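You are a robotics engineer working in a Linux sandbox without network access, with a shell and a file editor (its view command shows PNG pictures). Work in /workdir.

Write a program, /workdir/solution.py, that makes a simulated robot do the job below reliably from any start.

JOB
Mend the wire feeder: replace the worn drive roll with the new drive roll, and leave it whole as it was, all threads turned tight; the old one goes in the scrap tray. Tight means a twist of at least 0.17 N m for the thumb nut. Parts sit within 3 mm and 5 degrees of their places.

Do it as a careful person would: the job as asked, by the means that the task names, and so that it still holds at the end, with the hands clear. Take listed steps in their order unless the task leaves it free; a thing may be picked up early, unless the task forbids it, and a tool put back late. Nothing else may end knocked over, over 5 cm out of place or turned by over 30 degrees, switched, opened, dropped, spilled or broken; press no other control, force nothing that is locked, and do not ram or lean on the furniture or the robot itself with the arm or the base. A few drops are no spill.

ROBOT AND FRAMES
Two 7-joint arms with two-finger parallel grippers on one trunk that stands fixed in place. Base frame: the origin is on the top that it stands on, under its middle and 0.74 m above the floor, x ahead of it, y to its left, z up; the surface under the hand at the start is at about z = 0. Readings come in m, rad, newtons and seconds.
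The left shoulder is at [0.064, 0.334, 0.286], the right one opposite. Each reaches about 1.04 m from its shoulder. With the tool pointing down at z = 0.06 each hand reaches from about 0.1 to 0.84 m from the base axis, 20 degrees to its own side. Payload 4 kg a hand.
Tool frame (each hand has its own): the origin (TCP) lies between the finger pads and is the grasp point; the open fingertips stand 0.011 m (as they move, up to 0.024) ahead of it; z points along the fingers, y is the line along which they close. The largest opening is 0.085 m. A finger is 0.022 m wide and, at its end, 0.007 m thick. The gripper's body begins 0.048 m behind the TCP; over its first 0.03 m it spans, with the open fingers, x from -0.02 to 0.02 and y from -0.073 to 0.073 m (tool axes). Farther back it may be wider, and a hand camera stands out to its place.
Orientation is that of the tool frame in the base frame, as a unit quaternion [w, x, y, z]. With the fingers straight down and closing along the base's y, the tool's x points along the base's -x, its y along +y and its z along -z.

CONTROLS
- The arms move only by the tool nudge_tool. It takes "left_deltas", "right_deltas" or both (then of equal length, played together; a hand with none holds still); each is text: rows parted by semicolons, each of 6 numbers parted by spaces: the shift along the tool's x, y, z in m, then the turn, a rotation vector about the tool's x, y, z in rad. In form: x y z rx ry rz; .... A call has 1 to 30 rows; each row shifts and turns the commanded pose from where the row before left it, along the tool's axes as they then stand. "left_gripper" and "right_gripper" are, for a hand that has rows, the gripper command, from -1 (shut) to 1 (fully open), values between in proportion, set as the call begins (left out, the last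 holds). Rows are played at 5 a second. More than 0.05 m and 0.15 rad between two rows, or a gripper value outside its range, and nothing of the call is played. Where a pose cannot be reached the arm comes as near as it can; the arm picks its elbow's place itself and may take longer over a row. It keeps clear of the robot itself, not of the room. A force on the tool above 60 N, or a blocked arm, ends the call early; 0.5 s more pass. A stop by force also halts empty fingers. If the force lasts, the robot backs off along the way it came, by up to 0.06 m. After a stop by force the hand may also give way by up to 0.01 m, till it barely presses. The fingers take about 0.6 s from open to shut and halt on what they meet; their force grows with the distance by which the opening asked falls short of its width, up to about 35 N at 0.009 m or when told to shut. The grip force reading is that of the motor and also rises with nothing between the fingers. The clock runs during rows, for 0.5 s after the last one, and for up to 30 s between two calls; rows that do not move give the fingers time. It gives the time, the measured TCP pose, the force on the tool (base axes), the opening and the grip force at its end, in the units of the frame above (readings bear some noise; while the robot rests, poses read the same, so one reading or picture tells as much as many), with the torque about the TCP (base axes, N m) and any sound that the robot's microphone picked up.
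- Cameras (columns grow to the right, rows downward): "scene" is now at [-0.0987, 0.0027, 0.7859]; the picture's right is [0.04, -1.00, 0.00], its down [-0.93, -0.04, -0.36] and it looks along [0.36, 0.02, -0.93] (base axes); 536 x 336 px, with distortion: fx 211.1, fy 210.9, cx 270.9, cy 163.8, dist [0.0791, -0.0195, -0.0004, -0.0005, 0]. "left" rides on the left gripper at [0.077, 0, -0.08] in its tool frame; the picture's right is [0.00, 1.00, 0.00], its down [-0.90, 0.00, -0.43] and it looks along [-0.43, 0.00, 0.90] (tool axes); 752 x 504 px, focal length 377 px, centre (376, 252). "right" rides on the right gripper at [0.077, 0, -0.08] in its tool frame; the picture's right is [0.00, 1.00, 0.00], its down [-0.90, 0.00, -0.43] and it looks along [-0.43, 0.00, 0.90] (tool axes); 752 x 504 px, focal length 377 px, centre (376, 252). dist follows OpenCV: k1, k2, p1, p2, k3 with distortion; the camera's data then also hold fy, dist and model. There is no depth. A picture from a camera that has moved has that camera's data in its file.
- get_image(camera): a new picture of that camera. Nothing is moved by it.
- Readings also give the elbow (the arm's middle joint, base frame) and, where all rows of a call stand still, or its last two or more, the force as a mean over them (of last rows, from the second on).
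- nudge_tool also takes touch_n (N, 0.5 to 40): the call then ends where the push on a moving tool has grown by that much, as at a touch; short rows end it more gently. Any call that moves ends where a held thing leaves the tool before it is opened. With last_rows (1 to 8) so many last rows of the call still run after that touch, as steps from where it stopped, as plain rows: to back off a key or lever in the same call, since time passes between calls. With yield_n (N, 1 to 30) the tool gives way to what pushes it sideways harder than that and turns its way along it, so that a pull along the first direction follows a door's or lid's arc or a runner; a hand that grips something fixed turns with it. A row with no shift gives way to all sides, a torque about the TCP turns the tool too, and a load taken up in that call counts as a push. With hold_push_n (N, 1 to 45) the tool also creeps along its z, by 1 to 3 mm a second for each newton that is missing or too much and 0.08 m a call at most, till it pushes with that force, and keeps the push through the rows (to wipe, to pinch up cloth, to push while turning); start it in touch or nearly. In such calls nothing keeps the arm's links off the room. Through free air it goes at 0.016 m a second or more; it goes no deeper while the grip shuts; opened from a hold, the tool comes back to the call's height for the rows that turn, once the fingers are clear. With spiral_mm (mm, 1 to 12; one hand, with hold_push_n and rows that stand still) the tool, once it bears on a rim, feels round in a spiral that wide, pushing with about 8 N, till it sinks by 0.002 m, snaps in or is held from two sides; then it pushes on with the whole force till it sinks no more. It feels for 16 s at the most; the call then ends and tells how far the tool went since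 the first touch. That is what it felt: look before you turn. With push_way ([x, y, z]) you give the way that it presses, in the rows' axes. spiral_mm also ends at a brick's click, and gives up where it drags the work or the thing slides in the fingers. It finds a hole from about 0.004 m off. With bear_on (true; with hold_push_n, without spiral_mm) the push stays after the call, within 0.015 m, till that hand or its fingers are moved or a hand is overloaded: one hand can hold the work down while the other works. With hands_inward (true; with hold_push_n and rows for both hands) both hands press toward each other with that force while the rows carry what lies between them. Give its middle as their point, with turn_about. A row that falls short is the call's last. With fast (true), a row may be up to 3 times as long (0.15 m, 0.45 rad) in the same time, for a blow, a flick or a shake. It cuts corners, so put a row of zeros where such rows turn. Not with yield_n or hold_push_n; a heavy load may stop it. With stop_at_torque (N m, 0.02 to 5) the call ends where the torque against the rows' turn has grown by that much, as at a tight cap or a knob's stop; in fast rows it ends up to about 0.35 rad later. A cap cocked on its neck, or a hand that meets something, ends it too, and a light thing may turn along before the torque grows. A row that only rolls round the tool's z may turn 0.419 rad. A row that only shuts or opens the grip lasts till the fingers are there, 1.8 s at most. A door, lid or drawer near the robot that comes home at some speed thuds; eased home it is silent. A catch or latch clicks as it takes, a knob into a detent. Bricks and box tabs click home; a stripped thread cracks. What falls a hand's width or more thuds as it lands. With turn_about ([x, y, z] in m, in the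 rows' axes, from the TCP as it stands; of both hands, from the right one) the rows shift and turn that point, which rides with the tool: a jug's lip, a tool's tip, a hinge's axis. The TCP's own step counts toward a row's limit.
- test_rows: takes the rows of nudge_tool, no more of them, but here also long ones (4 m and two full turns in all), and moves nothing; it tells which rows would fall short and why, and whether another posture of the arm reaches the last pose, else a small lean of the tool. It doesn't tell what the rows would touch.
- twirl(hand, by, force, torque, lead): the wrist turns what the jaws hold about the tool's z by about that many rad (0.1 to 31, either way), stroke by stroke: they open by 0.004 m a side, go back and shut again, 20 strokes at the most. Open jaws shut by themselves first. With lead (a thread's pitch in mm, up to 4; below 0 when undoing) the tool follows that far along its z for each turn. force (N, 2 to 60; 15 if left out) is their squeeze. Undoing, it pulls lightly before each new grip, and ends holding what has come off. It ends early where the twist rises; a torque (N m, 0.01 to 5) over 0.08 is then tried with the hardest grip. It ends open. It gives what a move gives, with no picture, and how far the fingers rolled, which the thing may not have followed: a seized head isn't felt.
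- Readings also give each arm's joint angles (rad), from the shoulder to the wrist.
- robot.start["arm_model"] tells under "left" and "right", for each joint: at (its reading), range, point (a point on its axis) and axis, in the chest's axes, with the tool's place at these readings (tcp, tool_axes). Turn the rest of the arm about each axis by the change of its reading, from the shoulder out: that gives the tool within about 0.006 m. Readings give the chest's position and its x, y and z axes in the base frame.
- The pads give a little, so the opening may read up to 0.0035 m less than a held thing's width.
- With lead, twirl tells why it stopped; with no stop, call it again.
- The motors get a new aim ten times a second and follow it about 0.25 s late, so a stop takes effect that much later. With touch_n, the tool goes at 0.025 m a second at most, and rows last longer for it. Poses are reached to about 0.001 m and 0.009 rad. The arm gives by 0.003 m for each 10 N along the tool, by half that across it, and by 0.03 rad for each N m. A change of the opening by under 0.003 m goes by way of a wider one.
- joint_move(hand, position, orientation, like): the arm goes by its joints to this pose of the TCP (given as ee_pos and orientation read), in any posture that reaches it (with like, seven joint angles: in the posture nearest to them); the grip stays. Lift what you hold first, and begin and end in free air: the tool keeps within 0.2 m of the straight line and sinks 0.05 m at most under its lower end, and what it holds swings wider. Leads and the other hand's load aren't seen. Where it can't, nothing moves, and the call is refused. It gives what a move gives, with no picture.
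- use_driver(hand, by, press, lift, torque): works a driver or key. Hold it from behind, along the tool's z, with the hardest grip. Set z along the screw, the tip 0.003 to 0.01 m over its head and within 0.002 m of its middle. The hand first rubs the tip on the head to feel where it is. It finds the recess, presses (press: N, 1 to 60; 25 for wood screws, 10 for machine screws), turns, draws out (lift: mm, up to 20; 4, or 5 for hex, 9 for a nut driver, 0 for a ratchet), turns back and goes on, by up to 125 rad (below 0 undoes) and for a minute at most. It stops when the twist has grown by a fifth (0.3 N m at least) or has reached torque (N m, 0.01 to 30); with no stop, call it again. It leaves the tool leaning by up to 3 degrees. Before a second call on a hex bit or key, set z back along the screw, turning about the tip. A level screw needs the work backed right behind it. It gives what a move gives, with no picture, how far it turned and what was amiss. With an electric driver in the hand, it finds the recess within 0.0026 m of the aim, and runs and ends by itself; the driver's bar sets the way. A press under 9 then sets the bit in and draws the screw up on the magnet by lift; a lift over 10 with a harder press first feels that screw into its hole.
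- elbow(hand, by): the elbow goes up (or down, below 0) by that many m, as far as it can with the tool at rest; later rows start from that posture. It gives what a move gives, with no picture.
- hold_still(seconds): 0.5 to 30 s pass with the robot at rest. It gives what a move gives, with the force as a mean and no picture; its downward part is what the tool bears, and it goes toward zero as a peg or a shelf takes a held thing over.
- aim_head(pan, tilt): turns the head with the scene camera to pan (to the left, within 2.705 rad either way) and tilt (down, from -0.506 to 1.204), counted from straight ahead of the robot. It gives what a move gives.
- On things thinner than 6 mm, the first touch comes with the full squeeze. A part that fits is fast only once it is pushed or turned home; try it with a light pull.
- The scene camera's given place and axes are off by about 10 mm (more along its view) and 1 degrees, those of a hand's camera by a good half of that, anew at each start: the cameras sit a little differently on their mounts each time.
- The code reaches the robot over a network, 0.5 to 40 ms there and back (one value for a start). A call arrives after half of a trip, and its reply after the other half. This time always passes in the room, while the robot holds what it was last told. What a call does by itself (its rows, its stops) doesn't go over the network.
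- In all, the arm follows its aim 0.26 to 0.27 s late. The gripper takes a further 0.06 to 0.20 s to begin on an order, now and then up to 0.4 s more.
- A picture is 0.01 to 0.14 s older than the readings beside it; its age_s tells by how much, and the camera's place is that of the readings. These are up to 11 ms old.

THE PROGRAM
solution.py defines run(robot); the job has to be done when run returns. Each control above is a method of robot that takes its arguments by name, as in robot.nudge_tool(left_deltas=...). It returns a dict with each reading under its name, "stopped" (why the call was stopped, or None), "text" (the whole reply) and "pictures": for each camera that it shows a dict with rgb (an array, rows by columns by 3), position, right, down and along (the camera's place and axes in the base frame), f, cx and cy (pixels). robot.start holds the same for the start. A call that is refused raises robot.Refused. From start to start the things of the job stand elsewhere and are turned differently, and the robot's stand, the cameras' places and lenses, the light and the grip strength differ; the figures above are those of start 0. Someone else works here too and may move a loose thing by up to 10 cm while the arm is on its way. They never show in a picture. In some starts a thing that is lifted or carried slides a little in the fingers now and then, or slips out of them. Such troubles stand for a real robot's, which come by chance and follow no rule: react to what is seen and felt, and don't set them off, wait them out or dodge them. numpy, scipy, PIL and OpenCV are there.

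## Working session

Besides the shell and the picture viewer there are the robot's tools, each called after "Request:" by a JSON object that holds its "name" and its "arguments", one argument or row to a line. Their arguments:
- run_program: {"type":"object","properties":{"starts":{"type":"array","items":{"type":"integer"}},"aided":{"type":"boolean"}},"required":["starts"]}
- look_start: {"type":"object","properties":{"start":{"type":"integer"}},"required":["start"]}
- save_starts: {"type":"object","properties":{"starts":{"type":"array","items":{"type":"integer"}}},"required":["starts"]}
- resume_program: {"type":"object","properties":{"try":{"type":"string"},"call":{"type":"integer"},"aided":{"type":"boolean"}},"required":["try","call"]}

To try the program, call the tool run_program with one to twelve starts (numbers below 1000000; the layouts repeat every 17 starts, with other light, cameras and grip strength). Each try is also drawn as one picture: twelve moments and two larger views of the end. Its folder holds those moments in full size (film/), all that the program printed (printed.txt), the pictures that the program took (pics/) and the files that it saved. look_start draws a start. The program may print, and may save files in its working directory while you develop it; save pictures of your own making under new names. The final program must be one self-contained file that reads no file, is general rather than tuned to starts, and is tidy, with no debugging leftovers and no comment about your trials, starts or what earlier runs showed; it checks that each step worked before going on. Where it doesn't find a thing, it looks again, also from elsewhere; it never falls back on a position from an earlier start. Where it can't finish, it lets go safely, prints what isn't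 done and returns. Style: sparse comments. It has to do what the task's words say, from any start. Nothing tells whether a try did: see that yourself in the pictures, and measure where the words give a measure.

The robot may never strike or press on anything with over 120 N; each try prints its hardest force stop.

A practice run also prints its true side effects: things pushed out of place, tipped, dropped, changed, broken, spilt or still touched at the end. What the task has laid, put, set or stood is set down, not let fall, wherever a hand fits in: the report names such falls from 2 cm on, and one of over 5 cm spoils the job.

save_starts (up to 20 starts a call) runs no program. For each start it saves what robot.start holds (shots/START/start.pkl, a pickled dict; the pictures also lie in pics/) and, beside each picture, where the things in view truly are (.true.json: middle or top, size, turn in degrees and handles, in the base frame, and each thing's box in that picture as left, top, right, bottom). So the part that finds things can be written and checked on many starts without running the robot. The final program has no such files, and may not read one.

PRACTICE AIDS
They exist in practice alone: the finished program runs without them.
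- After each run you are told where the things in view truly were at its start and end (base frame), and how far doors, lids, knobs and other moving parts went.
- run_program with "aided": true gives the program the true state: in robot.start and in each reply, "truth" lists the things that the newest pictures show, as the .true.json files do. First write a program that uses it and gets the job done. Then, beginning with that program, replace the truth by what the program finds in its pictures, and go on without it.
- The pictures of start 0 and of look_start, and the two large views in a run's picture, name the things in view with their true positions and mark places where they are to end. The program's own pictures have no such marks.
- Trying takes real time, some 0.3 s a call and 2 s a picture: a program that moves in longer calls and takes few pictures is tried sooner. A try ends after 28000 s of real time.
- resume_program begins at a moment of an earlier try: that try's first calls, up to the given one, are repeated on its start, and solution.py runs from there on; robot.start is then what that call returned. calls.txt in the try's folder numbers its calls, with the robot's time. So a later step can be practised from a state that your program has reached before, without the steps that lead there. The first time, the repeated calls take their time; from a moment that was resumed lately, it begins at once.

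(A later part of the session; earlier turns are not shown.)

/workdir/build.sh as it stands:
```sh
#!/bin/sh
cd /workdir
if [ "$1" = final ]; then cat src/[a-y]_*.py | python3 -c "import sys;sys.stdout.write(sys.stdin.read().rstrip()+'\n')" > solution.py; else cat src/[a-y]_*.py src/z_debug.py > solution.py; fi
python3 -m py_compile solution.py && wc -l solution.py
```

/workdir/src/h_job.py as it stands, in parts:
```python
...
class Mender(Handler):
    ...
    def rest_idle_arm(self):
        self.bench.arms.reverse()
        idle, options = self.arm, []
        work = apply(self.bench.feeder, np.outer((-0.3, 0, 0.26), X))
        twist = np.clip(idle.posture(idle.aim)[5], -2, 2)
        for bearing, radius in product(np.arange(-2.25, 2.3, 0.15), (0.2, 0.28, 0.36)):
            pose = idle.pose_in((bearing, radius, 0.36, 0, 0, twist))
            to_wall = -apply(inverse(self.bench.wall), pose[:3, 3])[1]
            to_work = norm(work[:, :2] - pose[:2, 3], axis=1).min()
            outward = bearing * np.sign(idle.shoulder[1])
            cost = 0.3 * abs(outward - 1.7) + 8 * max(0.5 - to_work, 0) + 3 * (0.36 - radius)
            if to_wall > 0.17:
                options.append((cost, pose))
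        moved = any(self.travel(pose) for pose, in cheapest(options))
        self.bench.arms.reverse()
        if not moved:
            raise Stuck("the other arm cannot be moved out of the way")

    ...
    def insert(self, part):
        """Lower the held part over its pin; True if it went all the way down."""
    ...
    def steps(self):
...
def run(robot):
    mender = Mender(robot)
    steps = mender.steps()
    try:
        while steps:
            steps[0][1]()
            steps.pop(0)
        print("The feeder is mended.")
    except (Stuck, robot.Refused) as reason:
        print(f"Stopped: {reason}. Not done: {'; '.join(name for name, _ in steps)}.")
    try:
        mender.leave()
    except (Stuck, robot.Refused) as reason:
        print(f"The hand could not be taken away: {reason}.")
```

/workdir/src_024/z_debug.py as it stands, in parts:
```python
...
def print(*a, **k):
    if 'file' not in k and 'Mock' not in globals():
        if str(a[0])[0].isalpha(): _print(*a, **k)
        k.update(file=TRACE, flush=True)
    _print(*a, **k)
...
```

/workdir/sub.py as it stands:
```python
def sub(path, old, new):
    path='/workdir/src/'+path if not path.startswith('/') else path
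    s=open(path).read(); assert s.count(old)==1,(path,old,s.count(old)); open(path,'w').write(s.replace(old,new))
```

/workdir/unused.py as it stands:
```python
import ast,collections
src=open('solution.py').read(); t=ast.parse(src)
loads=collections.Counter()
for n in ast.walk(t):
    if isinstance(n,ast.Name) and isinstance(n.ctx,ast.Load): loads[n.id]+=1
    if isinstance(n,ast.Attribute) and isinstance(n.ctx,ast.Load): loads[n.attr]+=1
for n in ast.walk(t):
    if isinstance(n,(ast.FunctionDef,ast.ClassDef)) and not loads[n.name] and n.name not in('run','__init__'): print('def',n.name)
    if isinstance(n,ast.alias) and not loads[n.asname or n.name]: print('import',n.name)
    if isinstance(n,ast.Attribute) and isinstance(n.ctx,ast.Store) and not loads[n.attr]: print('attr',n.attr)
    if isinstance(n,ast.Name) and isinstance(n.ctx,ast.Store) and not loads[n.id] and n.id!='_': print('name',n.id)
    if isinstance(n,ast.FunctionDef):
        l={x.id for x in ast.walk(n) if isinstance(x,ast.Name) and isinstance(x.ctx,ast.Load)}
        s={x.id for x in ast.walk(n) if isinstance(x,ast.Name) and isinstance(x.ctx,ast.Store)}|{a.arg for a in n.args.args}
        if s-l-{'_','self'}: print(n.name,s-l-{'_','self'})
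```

Request:
{"name": "run_program", "arguments": {
  "starts": [63,68,69,2,3,4,5,6],
  "aided": true
}}

```text
start 63: the program crashed; ended at 835 s after 385 calls; force stops 0; side effects: none; picture: runs/027_start63/film.png
truly, at the start (base frame, m): new drive roll middle [0.546, 0.476, 0.006], turned 166.0 degrees; spacer collar middle [0.403, 0.233, 0.06], turned -135.0 degrees; bearing bridge middle [0.403, 0.233, 0.072], turned -135.0 degrees; thumb nut middle [0.442, 0.272, 0.085], turned -135.0 degrees; thumb nut middle [0.364, 0.194, 0.085], turned -135.0 degrees; worn drive roll middle [0.403, 0.233, 0.048], turned -135.0 degrees; scrap top [0.219, 0.049, 0.004], turned -132.0 degrees; scrap tray middle [0.219, 0.049, 0.015], turned -132.0 degrees; leaflet middle [0.669, 0.139, 0.133], turned -118.0 degrees
truly, at the end (base frame, m): new drive roll middle [0.403, 0.233, 0.048], turned 131.0 degrees; spacer collar middle [0.403, 0.233, 0.06], turned -154.0 degrees; bearing bridge middle [0.403, 0.234, 0.071], turned -135.0 degrees; thumb nut middle [0.442, 0.272, 0.085], turned 171.0 degrees; thumb nut middle [0.364, 0.194, 0.085], turned 168.0 degrees; worn drive roll middle [0.221, 0.045, 0.01], turned 174.0 degrees; scrap top [0.219, 0.049, 0.004], turned -132.0 degrees; leaflet middle [0.669, 0.139, 0.133], turned -118.0 degrees; scrap tray middle [0.219, 0.049, 0.015], turned -132.0 degrees
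The second thumb nut is tight: it bore at least 0.28 N m.
The first thumb nut is tight: it bore at least 0.30 N m.
The feeder is mended.
real 695 cpu 39 sim 835
SystemError: experiment

start 68: the program crashed; ended at 825 s after 394 calls; force stops 0; side effects: none; picture: runs/027_start68/film.png
truly, at the start (base frame, m): new drive roll middle [0.325, 0.197, 0.006], turned 49.0 degrees; bearing bridge middle [0.22, -0.15, 0.072], turned -90.0 degrees; thumb nut middle [0.22, -0.095, 0.085], turned -90.0 degrees; thumb nut middle [0.22, -0.205, 0.085], turned -90.0 degrees; worn drive roll middle [0.22, -0.15, 0.048], turned -90.0 degrees; scrap top [0.22, -0.41, 0.004], turned -87.0 degrees; leaflet middle [0.498, -0.108, 0.133], turned -101.0 degrees; scrap tray middle [0.22, -0.41, 0.015], turned -87.0 degrees
truly, at the end (base frame, m): new drive roll middle [0.22, -0.15, 0.048], turned 18.0 degrees; bearing bridge middle [0.221, -0.15, 0.071], turned -90.0 degrees; thumb nut middle [0.22, -0.095, 0.085], turned -148.0 degrees; thumb nut middle [0.22, -0.205, 0.085], turned -142.0 degrees; worn drive roll middle [0.22, -0.406, 0.01], turned -115.0 degrees; scrap top [0.22, -0.409, 0.004], turned -87.0 degrees; leaflet middle [0.498, -0.108, 0.133], turned -101.0 degrees; scrap tray middle [0.22, -0.409, 0.015], turned -87.0 degrees
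The second thumb nut is tight: it bore at least 0.28 N m.
The first thumb nut is tight: it bore at least 0.24 N m.
The feeder is mended.
real 691 cpu 48 sim 825
SystemError: experiment

start 69: the program crashed; ended at 899 s after 416 calls; force stops 0; side effects: none; picture: runs/027_start69/film.png
truly, at the start (base frame, m): new drive roll middle [0.045, 0.154, 0.006], turned 94.0 degrees; bearing bridge middle [0.262, -0.092, 0.072], turned -45.0 degrees; thumb nut middle [0.223, -0.053, 0.085], turned -45.0 degrees; thumb nut middle [0.3, -0.131, 0.085], turned -45.0 degrees; worn drive roll middle [0.262, -0.092, 0.048], turned -45.0 degrees; scrap top [0.445, -0.276, 0.004], turned -42.0 degrees; leaflet middle [0.5, 0.109, 0.133], turned -50.0 degrees; scrap tray middle [0.445, -0.276, 0.015], turned -42.0 degrees
truly, at the end (base frame, m): new drive roll middle [0.262, -0.092, 0.048], turned 161.0 degrees; spacer collar middle [0.262, -0.092, 0.06], turned -53.0 degrees; bearing bridge middle [0.261, -0.093, 0.071], turned -45.0 degrees; thumb nut middle [0.223, -0.053, 0.085], turned 176.0 degrees; thumb nut middle [0.3, -0.131, 0.085], turned 138.0 degrees; worn drive roll middle [0.452, -0.264, 0.01], turned -27.0 degrees; scrap top [0.445, -0.276, 0.004], turned -42.0 degrees; leaflet middle [0.5, 0.109, 0.133], turned -50.0 degrees; scrap tray middle [0.445, -0.276, 0.015], turned -42.0 degrees
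The second thumb nut is tight: it bore at least 0.27 N m.
The first thumb nut is tight: it bore at least 0.27 N m.
The feeder is mended.
real 729 cpu 61 sim 899
SystemError: experiment

start 2: the program crashed; ended at 903 s after 428 calls; force stops 0; side effects: none; picture: runs/027_start2/film.png
truly, at the start (base frame, m): new drive roll middle [0.206, 0.063, 0.006], turned -124.0 degrees; bearing bridge middle [0.226, -0.127, 0.072], turned -45.0 degrees; thumb nut middle [0.187, -0.088, 0.085], turned -45.0 degrees; thumb nut middle [0.265, -0.166, 0.085], turned -45.0 degrees; worn drive roll middle [0.226, -0.127, 0.048], turned -45.0 degrees; scrap top [0.41, -0.311, 0.004], turned -42.0 degrees; leaflet middle [0.462, 0.054, 0.133], turned -54.0 degrees; scrap tray middle [0.41, -0.311, 0.015], turned -42.0 degrees
truly, at the end (base frame, m): new drive roll middle [0.227, -0.127, 0.048], turned 171.0 degrees; spacer collar middle [0.226, -0.128, 0.06], turned -75.0 degrees; bearing bridge middle [0.226, -0.128, 0.071], turned -45.0 degrees; thumb nut middle [0.187, -0.088, 0.085], turned -32.0 degrees; thumb nut middle [0.265, -0.166, 0.085], turned 133.0 degrees; worn drive roll middle [0.395, -0.293, 0.01], turned 18.0 degrees; scrap top [0.41, -0.311, 0.004], turned -42.0 degrees; leaflet middle [0.462, 0.054, 0.133], turned -54.0 degrees; scrap tray middle [0.41, -0.311, 0.015], turned -42.0 degrees
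The second thumb nut is tight: it bore at least 0.29 N m.
The first thumb nut is tight: it bore at least 0.21 N m.
The feeder is mended.
real 756 cpu 79 sim 903
SystemError: experiment

start 3: the program crashed; ended at 810 s after 375 calls; force stops 0; side effects: none; picture: runs/027_start3/film.png
truly, at the start (base frame, m): new drive roll middle [0.456, 0.108, 0.006], turned -148.0 degrees; spacer collar middle [0.332, 0.163, 0.06], turned -135.0 degrees; bearing bridge middle [0.332, 0.163, 0.072], turned -135.0 degrees; thumb nut middle [0.371, 0.202, 0.085], turned -135.0 degrees; thumb nut middle [0.293, 0.124, 0.085], turned -135.0 degrees; worn drive roll middle [0.332, 0.163, 0.048], turned -135.0 degrees; scrap top [0.149, -0.021, 0.004], turned -132.0 degrees; leaflet middle [0.542, -0.043, 0.133], turned -139.0 degrees; scrap tray middle [0.149, -0.021, 0.015], turned -132.0 degrees
truly, at the end (base frame, m): new drive roll middle [0.333, 0.163, 0.048], turned 173.0 degrees; spacer collar middle [0.332, 0.163, 0.06], turned -155.0 degrees; bearing bridge middle [0.333, 0.163, 0.071], turned -135.0 degrees; thumb nut middle [0.371, 0.202, 0.085], turned 179.0 degrees; thumb nut middle [0.293, 0.124, 0.085], turned -168.0 degrees; worn drive roll middle [0.15, -0.024, 0.01], turned -131.0 degrees; scrap top [0.149, -0.021, 0.004], turned -132.0 degrees; leaflet middle [0.542, -0.043, 0.133], turned -139.0 degrees; scrap tray middle [0.149, -0.021, 0.015], turned -132.0 degrees
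The second thumb nut is tight: it bore at least 0.28 N m.
The first thumb nut is tight: it bore at least 0.33 N m.
The feeder is mended.
real 661 cpu 49 sim 810
SystemError: experiment

start 4: the program crashed; ended at 1161 s after 562 calls; force stops 0; side effects: none; picture: runs/027_start4/film.png
truly, at the start (base frame, m): new drive roll middle [0.383, 0.326, 0.006], turned 54.0 degrees; spacer collar middle [0.332, 0.163, 0.06], turned -135.0 degrees; bearing bridge middle [0.332, 0.163, 0.072], turned -135.0 degrees; thumb nut middle [0.371, 0.202, 0.085], turned -135.0 degrees; thumb nut middle [0.293, 0.124, 0.085], turned -135.0 degrees; worn drive roll middle [0.332, 0.163, 0.048], turned -135.0 degrees; scrap top [0.149, -0.021, 0.004], turned -132.0 degrees; leaflet middle [0.569, -0.02, 0.133], turned -144.0 degrees; scrap tray middle [0.149, -0.021, 0.015], turned -132.0 degrees
truly, at the end (base frame, m): new drive roll middle [0.333, 0.163, 0.048], turned 19.0 degrees; spacer collar middle [0.333, 0.163, 0.06], turned -154.0 degrees; bearing bridge middle [0.332, 0.163, 0.071], turned -135.0 degrees; thumb nut middle [0.371, 0.202, 0.085], turned -43.0 degrees; thumb nut middle [0.293, 0.124, 0.085], turned -18.0 degrees; worn drive roll middle [0.151, -0.018, 0.01], turned -91.0 degrees; scrap top [0.148, -0.021, 0.004], turned -132.0 degrees; leaflet middle [0.569, -0.02, 0.133], turned -144.0 degrees; scrap tray middle [0.148, -0.021, 0.015], turned -132.0 degrees
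Trying again: a part slipped out of the fingers.
Trying again: a part slipped out of the fingers.
Trying again: the second thumb nut slipped out of the fingers.
The second thumb nut is tight: it bore at least 0.24 N m.
The first thumb nut is tight: it bore at least 0.26 N m.
The feeder is mended.
real 1010 cpu 137 sim 1161
SystemError: experiment

start 5: the program crashed; ended at 984 s after 477 calls; force stops 0; side effects: none; picture: runs/027_start5/film.png
truly, at the start (base frame, m): new drive roll middle [0.139, -0.144, 0.006], turned 176.0 degrees; bearing bridge middle [0.262, -0.092, 0.072], turned -45.0 degrees; thumb nut middle [0.223, -0.053, 0.085], turned -45.0 degrees; thumb nut middle [0.3, -0.131, 0.085], turned -45.0 degrees; worn drive roll middle [0.262, -0.092, 0.048], turned -45.0 degrees; scrap top [0.445, -0.276, 0.004], turned -42.0 degrees; leaflet middle [0.446, 0.121, 0.133], turned -49.0 degrees; scrap tray middle [0.445, -0.276, 0.015], turned -42.0 degrees
truly, at the end (base frame, m): new drive roll middle [0.262, -0.092, 0.048], turned 131.0 degrees; spacer collar middle [0.261, -0.092, 0.06], turned -50.0 degrees; bearing bridge middle [0.262, -0.092, 0.071], turned -45.0 degrees; thumb nut middle [0.223, -0.053, 0.085], turned 165.0 degrees; thumb nut middle [0.3, -0.131, 0.085], turned -131.0 degrees; worn drive roll middle [0.424, -0.258, 0.01], turned -15.0 degrees; scrap top [0.445, -0.276, 0.004], turned -42.0 degrees; leaflet middle [0.446, 0.121, 0.133], turned -49.0 degrees; scrap tray middle [0.445, -0.276, 0.015], turned -42.0 degrees
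Trying again: a part slipped out of the fingers.
Trying again: a part slipped out of the fingers.
The second thumb nut is tight: it bore at least 0.23 N m.
The first thumb nut is tight: it bore at least 0.22 N m.
The feeder is mended.
real 851 cpu 104 sim 984
SystemError: experiment

start 6: the program crashed; ended at 818 s after 375 calls; force stops 0; side effects: none; picture: runs/027_start6/film.png
truly, at the start (base frame, m): new drive roll middle [0.508, 0.289, 0.006], turned 50.0 degrees; spacer collar middle [0.332, 0.163, 0.06], turned -135.0 degrees; bearing bridge middle [0.332, 0.163, 0.072], turned -135.0 degrees; thumb nut middle [0.371, 0.202, 0.085], turned -135.0 degrees; thumb nut middle [0.293, 0.124, 0.085], turned -135.0 degrees; worn drive roll middle [0.332, 0.163, 0.048], turned -135.0 degrees; scrap top [0.149, -0.021, 0.004], turned -132.0 degrees; leaflet middle [0.548, 0.081, 0.133], turned -136.0 degrees; scrap tray middle [0.149, -0.021, 0.015], turned -132.0 degrees
truly, at the end (base frame, m): new drive roll middle [0.333, 0.163, 0.048], turned -14.0 degrees; spacer collar middle [0.332, 0.163, 0.06], turned -132.0 degrees; bearing bridge middle [0.333, 0.163, 0.071], turned -135.0 degrees; thumb nut middle [0.371, 0.202, 0.085], turned -172.0 degrees; thumb nut middle [0.293, 0.124, 0.085], turned -179.0 degrees; worn drive roll middle [0.151, -0.024, 0.01], turned -141.0 degrees; scrap top [0.149, -0.021, 0.004], turned -132.0 degrees; leaflet middle [0.548, 0.081, 0.133], turned -136.0 degrees; scrap tray middle [0.149, -0.021, 0.015], turned -132.0 degrees
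The second thumb nut is tight: it bore at least 0.37 N m.
The first thumb nut is tight: it bore at least 0.30 N m.
The feeder is mended.
real 665 cpu 40 sim 818
SystemError: experiment
```

```bash
cd /workdir; python3 rep.py 027 | cut -c1-700
```

```text
027_start2 cal 0.81 cal 0.61 
  [236 fit bridge] 258 check_holdF <-25 -0 22 y0 t178> 
  [281 fit second] M0.32 
  [358 fit first] M0.34 The feeder is mended.; real 756 cpu 79 sim 903;
    odd 0 refused 0 elbows 4
027_start3 cal 0.827 cal 0.62 
  [30 set_aside first] 33 stayedF 
  [243 fit second] M0.37 
  [306 fit first] M0.39 The feeder is mended.; real 661 cpu 49 sim 810;
    odd 0 refused 0 elbows 0
027_start4 cal 0.863 cal 0.648 
  [168 scrap worn] 179 !! Slipped('a part slipped out of the fingers') 193 hold [<0 0 21 y129 t165> 200 check_holdF <-1 1 23 y128 t163> 
  [284 fit second] 293 check_holdF <-3 0 15 y70 t177> 310 !! Slipped('a part slipped out of the fingers') 334 check_holdF <0 0 20 y-29 t178> 334 insertF 349 !! Slipped('the second thumb nut slipped out of th 360 hold [<-5 0 22 y124 t35> 367 check_holdF <-4 -0 24 y124 t35> 385 hold [<0 0 15 y90 t90> 393 check_holdF <-0 -0 15 y55 t97> 410 hold [<0 0 15 y49 t135> 417 check_holdF <2 -0 11 y49 t134> M0.33 
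  [490 fit first] M0.34 The feeder is mended.; real 1010 cpu 137 sim 1161;
     280 591.6 nudge deltas=3 hold_push_n=8 spiral_mm=4 p[330.5 161.8 93.1] F[-0.85, 0.47, 5.03] M0.02 w26.0 stopped in row 3 (left hand): it sank and bears again, or is held 
    odd 1 refused 0 elbows 5
027_start5 cal 0.85 cal 0.653 
  [26 set_aside first] 29 stayedF 
  [98 set_aside second] 101 stayedF 
  [169 set_aside bridge] 179 !! Slipped('a part slipped out of the fingers') 190 hold [<0 0 22 y0 t90> 197 check_holdF <-0 -0 24 y-0 t89> 
  [224 scrap worn] 256 examineF 
  [332 fit second] M0.31 
  [397 fit first] 400 stayedF M0.32 The feeder is mended.; real 851 cpu 104 sim 984;
    odd 0 refused 0 elbows 3
027_start6 cal 0.838 cal 0.422 
  [243 fit second] M0.37 
  [307 fit first] M0.36 The feeder is mended.; real 665 cpu 40 sim 818;
    odd 0 refused 0 elbows 0
027_start63 cal 0.805 cal 0.545 
  [241 fit second] M0.4 
  [308 fit first] M0.27 The feeder is mended.; real 695 cpu 39 sim 835;
     200 455.6 nudge deltas=3 hold_push_n=8 spiral_mm=4 p[402.6 233.6 66.2] F[-0.83, 0.95, 1.93] M0.01 w39.5 stopped in row 3 (left hand): it sank and bears again, or is held 
     237 515.6 nudge deltas=3 hold_push_n=8 spiral_mm=4 p[402. 233. 90.9] F[-1.27, 0.63, 5.33] M0.02 w26.1 stopped in row 3 (left hand): it sank and bears again, or is held fr
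    odd 2 refused 0 elbows 0
027_start68 cal 0.859 cal 0.631 
  [243 fit second] 246 stayedF M0.33 
  [322 fit first] M0.34 The feeder is mended.; real 691 cpu 48 sim 825;
     239 497.4 nudge deltas=3 hold_push_n=8 spiral_mm=4 p[ 220.8 -147.8 91.1] F[-0.86, 1.06, 4.03] M-0.01 w26.1 stopped in row 3 (left hand): it sank and bears again, or is he
    odd 1 refused 0 elbows 1
027_start69 cal 0.869 cal 0.672 
  [200 fit new] 203 hold [<0 0 21 y109 t165> 210 check_holdF <0 -0 21 y109 t165> 
  [268 fit second] M0.31 
  [332 fit first] M0.34 The feeder is mended.; real 729 cpu 61 sim 899;
    odd 0 refused 0 elbows 5
```

```bash
cd /workdir && python3 - <<'EOF'
import glob,re
for R in sorted(glob.glob('runs/02[57]_*')):
    C=open(R+'/calls.log').read().splitlines()
    for l in open(R+'/trace.txt'):
        if ' tighten ' in l:
            n=int(l.split()[0]);s=[]
            while 'deltas=1 ' in C[n-1]:
                s.insert(0,re.search(r' M(\S+)',C[n-1]).group(1));n-=1
            print(R[5:],' '.join(s))
EOF
```

```text
025_start13 0.21 0.3 0.37
025_start13 0.23 0.29 0.34
025_start16 0.18 0.25 0.28 0.36
025_start16 0.15 0.2 0.35 0.41
025_start4 0.2 0.17 0.28 0.31
025_start4 0.21 0.18 0.36 0.39
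025_start9 0.04 0.24 0.3 0.34
025_start9 0.11 0.22 0.33
027_start2 0.16 0.29 0.32
027_start2 0.1 0.15 0.21 0.34
027_start3 0.21 0.28 0.37
027_start3 0.22 0.17 0.33 0.39
027_start4 0.08 0.03 0.13 0.24 0.33
027_start4 0.19 0.26 0.34
027_start5 0.2 0.23 0.31
027_start5 0.19 0.22 0.32
027_start6 0.2 0.38 0.37
027_start6 0.19 0.22 0.3 0.36
027_start63 0.16 0.28 0.27 0.4
027_start63 0.17 0.2 0.18 0.31 0.3 0.16 0.06 0.06 0.27
027_start68 0.21 0.23 0.28 0.33
027_start68 0.21 0.24 0.34
027_start69 0.13 0.27 0.31
027_start69 0.15 0.22 0.27 0.34
```

```bash
cd /workdir && cat > e.py <<'EOF'
from sub import sub
sub('h_job.py', 'np.outer((-0.3, 0, 0.26), X)', 'np.outer((-0.28, 0, 0.28), X)')
sub('h_job.py', '''    steps = mender.steps()
    try:
        while steps:
            steps[0][1]()
            steps.pop(0)
        print("The feeder is mended.")
    except (Stuck, robot.Refused) as reason:
''', '''    steps = mender.steps()
    troubles = Stuck, robot.Refused, ValueError, IndexError
    try:
        while steps:
            steps[0][1]()
            steps.pop(0)
        print("The feeder is mended.")
    except troubles as reason:
''')
sub('h_job.py', '''    except (Stuck, robot.Refused) as reason:
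        print(f"The hand''', '''    except troubles as reason:
        print(f"The hand''')
EOF
python3 e.py && ./build.sh final && python3 unused.py && awk 'length>100' solution.py; grep -n -i -E "truth|debug| open\(|pickle|practice|experiment" solution.py; cp solution.py final_028.py; tail -22 solution.py
```

```text
1941 solution.py
                ("find the new roll", partial(self.find, bench.new_roll)),
                *((f"take off the {part.name}", task(part, self.set_aside)) for part in stack),
                ("lay the worn roll in the scrap tray", task(bench.worn_roll, self.scrap)),
                *((f"fit the {part.name}", task(part, self.fit))
                  for part in (bench.new_roll, *stack[::-1]))]


def run(robot):
    mender = Mender(robot)
    steps = mender.steps()
    troubles = Stuck, robot.Refused, ValueError, IndexError
    try:
        while steps:
            steps[0][1]()
            steps.pop(0)
        print("The feeder is mended.")
    except troubles as reason:
        print(f"Stopped: {reason}. Not done: {'; '.join(name for name, _ in steps)}.")
    try:
        mender.leave()
    except troubles as reason:
        print(f"The hand could not be taken away: {reason}.")
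```

Request:
{"name": "run_program", "arguments": {
  "starts": [70,71,72,73,74,75,76,77,78,79,80,81]
}}

```text
start 70: the program ran to its end; ended at 786 s after 364 calls; force stops 0; side effects: none; picture: runs/028_start70/film.png
truly, at the start (base frame, m): new drive roll middle [0.206, 0.063, 0.006], turned -124.0 degrees; bearing bridge middle [0.226, -0.127, 0.072], turned -45.0 degrees; thumb nut middle [0.187, -0.088, 0.085], turned -45.0 degrees; thumb nut middle [0.265, -0.166, 0.085], turned -45.0 degrees; worn drive roll middle [0.226, -0.127, 0.048], turned -45.0 degrees; scrap top [0.41, -0.311, 0.004], turned -42.0 degrees; leaflet middle [0.462, 0.054, 0.133], turned -54.0 degrees; scrap tray middle [0.41, -0.311, 0.015], turned -42.0 degrees
truly, at the end (base frame, m): new drive roll middle [0.226, -0.127, 0.048], turned 171.0 degrees; spacer collar middle [0.226, -0.127, 0.06], turned -56.0 degrees; bearing bridge middle [0.227, -0.128, 0.071], turned -45.0 degrees; thumb nut middle [0.187, -0.088, 0.085], turned -48.0 degrees; thumb nut middle [0.265, -0.166, 0.085], turned -99.0 degrees; worn drive roll middle [0.395, -0.292, 0.01], turned 28.0 degrees; scrap top [0.41, -0.311, 0.004], turned -42.0 degrees; leaflet middle [0.462, 0.054, 0.133], turned -54.0 degrees; scrap tray middle [0.41, -0.311, 0.015], turned -42.0 degrees
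The second thumb nut is tight: it bore at least 0.30 N m.
The first thumb nut is tight: it bore at least 0.22 N m.
The feeder is mended.

start 71: the program ran to its end; ended at 871 s after 408 calls; force stops 0; side effects: none; picture: runs/028_start71/film.png
truly, at the start (base frame, m): new drive roll middle [0.456, 0.108, 0.006], turned -148.0 degrees; bearing bridge middle [0.332, 0.163, 0.072], turned -135.0 degrees; thumb nut middle [0.371, 0.202, 0.085], turned -135.0 degrees; thumb nut middle [0.293, 0.124, 0.085], turned -135.0 degrees; worn drive roll middle [0.332, 0.163, 0.048], turned -135.0 degrees; scrap top [0.148, -0.021, 0.004], turned -132.0 degrees; leaflet middle [0.542, -0.043, 0.133], turned -139.0 degrees; scrap tray middle [0.148, -0.021, 0.015], turned -132.0 degrees
truly, at the end (base frame, m): new drive roll middle [0.332, 0.163, 0.048], turned 61.0 degrees; spacer collar middle [0.332, 0.163, 0.06], turned -154.0 degrees; bearing bridge middle [0.332, 0.162, 0.071], turned -135.0 degrees; thumb nut middle [0.371, 0.202, 0.085], turned 139.0 degrees; thumb nut middle [0.293, 0.124, 0.085], turned -153.0 degrees; worn drive roll middle [0.149, -0.021, 0.01], turned -140.0 degrees; scrap top [0.148, -0.021, 0.004], turned -132.0 degrees; leaflet middle [0.542, -0.043, 0.133], turned -139.0 degrees; scrap tray middle [0.148, -0.021, 0.015], turned -132.0 degrees
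The second thumb nut is tight: it bore at least 0.26 N m.
The first thumb nut is tight: it bore at least 0.29 N m.
The feeder is mended.

start 72: the program ran to its end; ended at 945 s after 448 calls; force stops 0; side effects: none; picture: runs/028_start72/film.png
truly, at the start (base frame, m): new drive roll middle [0.383, 0.326, 0.006], turned 54.0 degrees; spacer collar middle [0.332, 0.163, 0.06], turned -135.0 degrees; bearing bridge middle [0.332, 0.163, 0.072], turned -135.0 degrees; thumb nut middle [0.371, 0.202, 0.085], turned -135.0 degrees; thumb nut middle [0.293, 0.124, 0.085], turned -135.0 degrees; worn drive roll middle [0.332, 0.163, 0.048], turned -135.0 degrees; scrap top [0.148, -0.021, 0.004], turned -132.0 degrees; leaflet middle [0.569, -0.021, 0.133], turned -144.0 degrees; scrap tray middle [0.148, -0.021, 0.015], turned -132.0 degrees
truly, at the end (base frame, m): new drive roll middle [0.333, 0.163, 0.048], turned 20.0 degrees; spacer collar middle [0.332, 0.162, 0.06], turned -154.0 degrees; bearing bridge middle [0.332, 0.162, 0.071], turned -135.0 degrees; thumb nut middle [0.371, 0.202, 0.085], turned 179.0 degrees; thumb nut middle [0.293, 0.124, 0.085], turned -103.0 degrees; worn drive roll middle [0.15, -0.023, 0.01], turned -139.0 degrees; scrap top [0.149, -0.021, 0.004], turned -132.0 degrees; leaflet middle [0.569, -0.021, 0.133], turned -144.0 degrees; scrap tray middle [0.149, -0.021, 0.015], turned -132.0 degrees
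The second thumb nut is tight: it bore at least 0.21 N m.
The first thumb nut is tight: it bore at least 0.31 N m.
The feeder is mended.

start 73: the program ran to its end; ended at 866 s after 410 calls; force stops 0; side effects: none; picture: runs/028_start73/film.png
truly, at the start (base frame, m): new drive roll middle [0.139, -0.144, 0.006], turned 176.0 degrees; bearing bridge middle [0.262, -0.092, 0.072], turned -45.0 degrees; thumb nut middle [0.223, -0.053, 0.085], turned -45.0 degrees; thumb nut middle [0.3, -0.131, 0.085], turned -45.0 degrees; worn drive roll middle [0.262, -0.092, 0.048], turned -45.0 degrees; scrap top [0.445, -0.276, 0.004], turned -42.0 degrees; leaflet middle [0.446, 0.121, 0.133], turned -49.0 degrees; scrap tray middle [0.445, -0.276, 0.015], turned -42.0 degrees
truly, at the end (base frame, m): new drive roll middle [0.262, -0.092, 0.048], turned 90.0 degrees; spacer collar middle [0.261, -0.092, 0.06], turned -54.0 degrees; bearing bridge middle [0.262, -0.092, 0.071], turned -45.0 degrees; thumb nut middle [0.223, -0.053, 0.085], turned -170.0 degrees; thumb nut middle [0.3, -0.131, 0.085], turned -113.0 degrees; worn drive roll middle [0.428, -0.258, 0.01], turned -106.0 degrees; scrap top [0.445, -0.276, 0.004], turned -42.0 degrees; leaflet middle [0.446, 0.121, 0.133], turned -49.0 degrees; scrap tray middle [0.445, -0.276, 0.015], turned -42.0 degrees
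The second thumb nut is tight: it bore at least 0.27 N m.
The first thumb nut is tight: it bore at least 0.28 N m.
The feeder is mended.

start 74: the program ran to its end; ended at 814 s after 368 calls; force stops 0; side effects: none; picture: runs/028_start74/film.png
truly, at the start (base frame, m): new drive roll middle [0.508, 0.289, 0.006], turned 50.0 degrees; spacer collar middle [0.332, 0.163, 0.06], turned -135.0 degrees; bearing bridge middle [0.332, 0.163, 0.072], turned -135.0 degrees; thumb nut middle [0.371, 0.202, 0.085], turned -135.0 degrees; thumb nut middle [0.293, 0.124, 0.085], turned -135.0 degrees; worn drive roll middle [0.332, 0.163, 0.048], turned -135.0 degrees; scrap top [0.149, -0.021, 0.004], turned -132.0 degrees; leaflet middle [0.548, 0.081, 0.133], turned -136.0 degrees; scrap tray middle [0.149, -0.021, 0.015], turned -132.0 degrees
truly, at the end (base frame, m): new drive roll middle [0.332, 0.162, 0.048], turned -15.0 degrees; spacer collar middle [0.332, 0.163, 0.06], turned -132.0 degrees; bearing bridge middle [0.333, 0.164, 0.071], turned -135.0 degrees; thumb nut middle [0.371, 0.202, 0.085], turned -175.0 degrees; thumb nut middle [0.293, 0.124, 0.085], turned -174.0 degrees; worn drive roll middle [0.15, -0.023, 0.01], turned -140.0 degrees; scrap top [0.149, -0.021, 0.004], turned -132.0 degrees; leaflet middle [0.548, 0.081, 0.133], turned -136.0 degrees; scrap tray middle [0.149, -0.021, 0.015], turned -132.0 degrees
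The second thumb nut is tight: it bore at least 0.25 N m.
The first thumb nut is tight: it bore at least 0.30 N m.
The feeder is mended.

start 75: the program ran to its end; ended at 790 s after 375 calls; force stops 0; side effects: none; picture: runs/028_start75/film.png
truly, at the start (base frame, m): new drive roll middle [0.148, -0.043, 0.006], turned -144.0 degrees; bearing bridge middle [0.226, -0.198, 0.072], turned -45.0 degrees; thumb nut middle [0.187, -0.159, 0.085], turned -45.0 degrees; thumb nut middle [0.265, -0.237, 0.085], turned -45.0 degrees; worn drive roll middle [0.226, -0.198, 0.048], turned -45.0 degrees; scrap top [0.41, -0.382, 0.004], turned -42.0 degrees; leaflet middle [0.453, -0.017, 0.133], turned -43.0 degrees; scrap tray middle [0.41, -0.382, 0.015], turned -42.0 degrees
truly, at the end (base frame, m): new drive roll middle [0.226, -0.198, 0.048], turned 143.0 degrees; spacer collar middle [0.226, -0.198, 0.06], turned -63.0 degrees; bearing bridge middle [0.226, -0.199, 0.071], turned -45.0 degrees; thumb nut middle [0.187, -0.159, 0.085], turned -66.0 degrees; thumb nut middle [0.265, -0.237, 0.085], turned -86.0 degrees; worn drive roll middle [0.413, -0.379, 0.01], turned -7.0 degrees; scrap top [0.41, -0.382, 0.004], turned -42.0 degrees; leaflet middle [0.453, -0.017, 0.133], turned -43.0 degrees; scrap tray middle [0.41, -0.382, 0.015], turned -42.0 degrees
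The second thumb nut is tight: it bore at least 0.30 N m.
The first thumb nut is tight: it bore at least 0.27 N m.
The feeder is mended.

start 76: the program ran to its end; ended at 897 s after 430 calls; force stops 0; side effects: none; picture: runs/028_start76/film.png
truly, at the start (base frame, m): new drive roll middle [0.019, 0.125, 0.006], turned 175.0 degrees; bearing bridge middle [0.262, -0.092, 0.072], turned -45.0 degrees; thumb nut middle [0.223, -0.053, 0.085], turned -45.0 degrees; thumb nut middle [0.3, -0.131, 0.085], turned -45.0 degrees; worn drive roll middle [0.262, -0.092, 0.048], turned -45.0 degrees; scrap top [0.445, -0.276, 0.004], turned -42.0 degrees; leaflet middle [0.5, 0.087, 0.133], turned -45.0 degrees; scrap tray middle [0.445, -0.276, 0.015], turned -42.0 degrees
truly, at the end (base frame, m): new drive roll middle [0.262, -0.092, 0.048], turned -165.0 degrees; spacer collar middle [0.262, -0.092, 0.06], turned -56.0 degrees; bearing bridge middle [0.262, -0.091, 0.071], turned -45.0 degrees; thumb nut middle [0.223, -0.053, 0.085], turned 165.0 degrees; thumb nut middle [0.3, -0.131, 0.085], turned 135.0 degrees; worn drive roll middle [0.457, -0.264, 0.01], turned -73.0 degrees; scrap top [0.445, -0.276, 0.004], turned -42.0 degrees; leaflet middle [0.5, 0.087, 0.133], turned -45.0 degrees; scrap tray middle [0.445, -0.276, 0.015], turned -42.0 degrees
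Trying again: a part slipped out of the fingers.
The second thumb nut is tight: it bore at least 0.27 N m.
The first thumb nut is tight: it bore at least 0.33 N m.
The feeder is mended.

start 77: the program ran to its end; ended at 842 s after 412 calls; force stops 0; side effects: none; picture: runs/028_start77/film.png
truly, at the start (base frame, m): new drive roll middle [0.256, 0.18, 0.006], turned 136.0 degrees; bearing bridge middle [0.22, -0.15, 0.072], turned -90.0 degrees; thumb nut middle [0.22, -0.095, 0.085], turned -90.0 degrees; thumb nut middle [0.22, -0.205, 0.085], turned -90.0 degrees; worn drive roll middle [0.22, -0.15, 0.048], turned -90.0 degrees; scrap top [0.22, -0.41, 0.004], turned -87.0 degrees; leaflet middle [0.483, -0.041, 0.133], turned -93.0 degrees; scrap tray middle [0.22, -0.41, 0.015], turned -87.0 degrees
truly, at the end (base frame, m): new drive roll middle [0.22, -0.15, 0.048], turned 164.0 degrees; bearing bridge middle [0.22, -0.149, 0.071], turned -90.0 degrees; thumb nut middle [0.22, -0.095, 0.085], turned -56.0 degrees; thumb nut middle [0.22, -0.205, 0.085], turned -145.0 degrees; worn drive roll middle [0.22, -0.411, 0.01], turned -136.0 degrees; scrap top [0.22, -0.41, 0.004], turned -87.0 degrees; leaflet middle [0.483, -0.041, 0.133], turned -93.0 degrees; scrap tray middle [0.22, -0.41, 0.015], turned -87.0 degrees
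The second thumb nut is tight: it bore at least 0.31 N m.
The first thumb nut is tight: it bore at least 0.27 N m.
The feeder is mended.

start 78: the program ran to its end; ended at 842 s after 398 calls; force stops 0; side effects: none; picture: runs/028_start78/film.png
truly, at the start (base frame, m): new drive roll middle [0.146, -0.005, 0.006], turned -38.0 degrees; bearing bridge middle [0.262, -0.163, 0.072], turned -45.0 degrees; thumb nut middle [0.223, -0.124, 0.085], turned -45.0 degrees; thumb nut middle [0.3, -0.202, 0.085], turned -45.0 degrees; worn drive roll middle [0.262, -0.163, 0.048], turned -45.0 degrees; scrap top [0.445, -0.347, 0.004], turned -42.0 degrees; leaflet middle [0.441, -0.077, 0.133], turned -45.0 degrees; scrap tray middle [0.445, -0.347, 0.015], turned -42.0 degrees
truly, at the end (base frame, m): new drive roll middle [0.262, -0.162, 0.048], turned 157.0 degrees; bearing bridge middle [0.262, -0.163, 0.071], turned -45.0 degrees; thumb nut middle [0.223, -0.124, 0.085], turned -60.0 degrees; thumb nut middle [0.3, -0.202, 0.085], turned 153.0 degrees; worn drive roll middle [0.429, -0.327, 0.01], turned 17.0 degrees; scrap top [0.445, -0.347, 0.004], turned -42.0 degrees; leaflet middle [0.441, -0.077, 0.133], turned -45.0 degrees; scrap tray middle [0.445, -0.347, 0.015], turned -42.0 degrees
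The second thumb nut is tight: it bore at least 0.27 N m.
The first thumb nut is tight: it bore at least 0.34 N m.
The feeder is mended.

start 79: the program ran to its end; ended at 846 s after 391 calls; force stops 0; side effects: none; picture: runs/028_start79/film.png
truly, at the start (base frame, m): new drive roll middle [0.17, -0.033, 0.006], turned -83.0 degrees; spacer collar middle [0.332, -0.163, 0.06], turned -45.0 degrees; bearing bridge middle [0.332, -0.163, 0.072], turned -45.0 degrees; thumb nut middle [0.293, -0.124, 0.085], turned -45.0 degrees; thumb nut middle [0.371, -0.202, 0.085], turned -45.0 degrees; worn drive roll middle [0.332, -0.163, 0.048], turned -45.0 degrees; scrap top [0.516, -0.347, 0.004], turned -42.0 degrees; leaflet middle [0.534, 0.047, 0.133], turned -50.0 degrees; scrap tray middle [0.516, -0.347, 0.015], turned -42.0 degrees
truly, at the end (base frame, m): new drive roll middle [0.333, -0.162, 0.048], turned -168.0 degrees; spacer collar middle [0.332, -0.163, 0.06], turned 2.0 degrees; bearing bridge middle [0.333, -0.163, 0.071], turned -45.0 degrees; thumb nut middle [0.293, -0.124, 0.085], turned 22.0 degrees; thumb nut middle [0.371, -0.202, 0.085], turned 167.0 degrees; worn drive roll middle [0.519, -0.349, 0.01], turned -73.0 degrees; scrap top [0.516, -0.347, 0.004], turned -42.0 degrees; leaflet middle [0.534, 0.047, 0.133], turned -50.0 degrees; scrap tray middle [0.516, -0.347, 0.015], turned -42.0 degrees
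The second thumb nut is tight: it bore at least 0.31 N m.
The first thumb nut is tight: it bore at least 0.26 N m.
The feeder is mended.

start 80: the program ran to its end; ended at 1071 s after 529 calls; force stops 0; side effects: none; picture: runs/028_start80/film.png
truly, at the start (base frame, m): new drive roll middle [0.546, 0.476, 0.006], turned 166.0 degrees; bearing bridge middle [0.403, 0.234, 0.072], turned -135.0 degrees; thumb nut middle [0.442, 0.272, 0.085], turned -135.0 degrees; thumb nut middle [0.364, 0.195, 0.085], turned -135.0 degrees; worn drive roll middle [0.403, 0.234, 0.048], turned -135.0 degrees; scrap top [0.219, 0.05, 0.004], turned -132.0 degrees; scrap tray middle [0.219, 0.05, 0.015], turned -132.0 degrees; leaflet middle [0.669, 0.14, 0.133], turned -118.0 degrees
truly, at the end (base frame, m): new drive roll middle [0.403, 0.233, 0.048], turned 131.0 degrees; spacer collar middle [0.403, 0.233, 0.06], turned -135.0 degrees; bearing bridge middle [0.403, 0.234, 0.071], turned -135.0 degrees; thumb nut middle [0.442, 0.272, 0.085], turned -137.0 degrees; thumb nut middle [0.364, 0.195, 0.085], turned -176.0 degrees; worn drive roll middle [0.223, 0.046, 0.01], turned 174.0 degrees; scrap top [0.219, 0.05, 0.004], turned -132.0 degrees; leaflet middle [0.669, 0.14, 0.133], turned -118.0 degrees; scrap tray middle [0.219, 0.05, 0.015], turned -132.0 degrees
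Trying again: a part slipped out of the fingers.
Trying again: a part slipped out of the fingers.
Trying again: a part slipped out of the fingers.
The second thumb nut is tight: it bore at least 0.26 N m.
The first thumb nut is tight: it bore at least 0.32 N m.
The feeder is mended.

start 81: the program ran to its end; ended at 863 s after 398 calls; force stops 0; side effects: none; picture: runs/028_start81/film.png
truly, at the start (base frame, m): new drive roll middle [0.23, 0.087, 0.006], turned -125.0 degrees; bearing bridge middle [0.262, -0.092, 0.072], turned -45.0 degrees; thumb nut middle [0.223, -0.053, 0.085], turned -45.0 degrees; thumb nut middle [0.301, -0.131, 0.085], turned -45.0 degrees; worn drive roll middle [0.262, -0.092, 0.048], turned -45.0 degrees; scrap top [0.445, -0.276, 0.004], turned -42.0 degrees; leaflet middle [0.523, 0.034, 0.133], turned -49.0 degrees; scrap tray middle [0.445, -0.276, 0.015], turned -42.0 degrees
truly, at the end (base frame, m): new drive roll middle [0.262, -0.092, 0.048], turned 159.0 degrees; spacer collar middle [0.261, -0.092, 0.06], turned -63.0 degrees; bearing bridge middle [0.262, -0.091, 0.071], turned -45.0 degrees; thumb nut middle [0.223, -0.053, 0.085], turned 162.0 degrees; thumb nut middle [0.301, -0.131, 0.085], turned 136.0 degrees; worn drive roll middle [0.43, -0.258, 0.01], turned 16.0 degrees; scrap top [0.445, -0.276, 0.004], turned -42.0 degrees; leaflet middle [0.523, 0.034, 0.133], turned -49.0 degrees; scrap tray middle [0.445, -0.276, 0.015], turned -42.0 degrees
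Trying again: a part slipped out of the fingers.
The second thumb nut is tight: it bore at least 0.30 N m.
The first thumb nut is tight: it bore at least 0.22 N m.
The feeder is mended.
```

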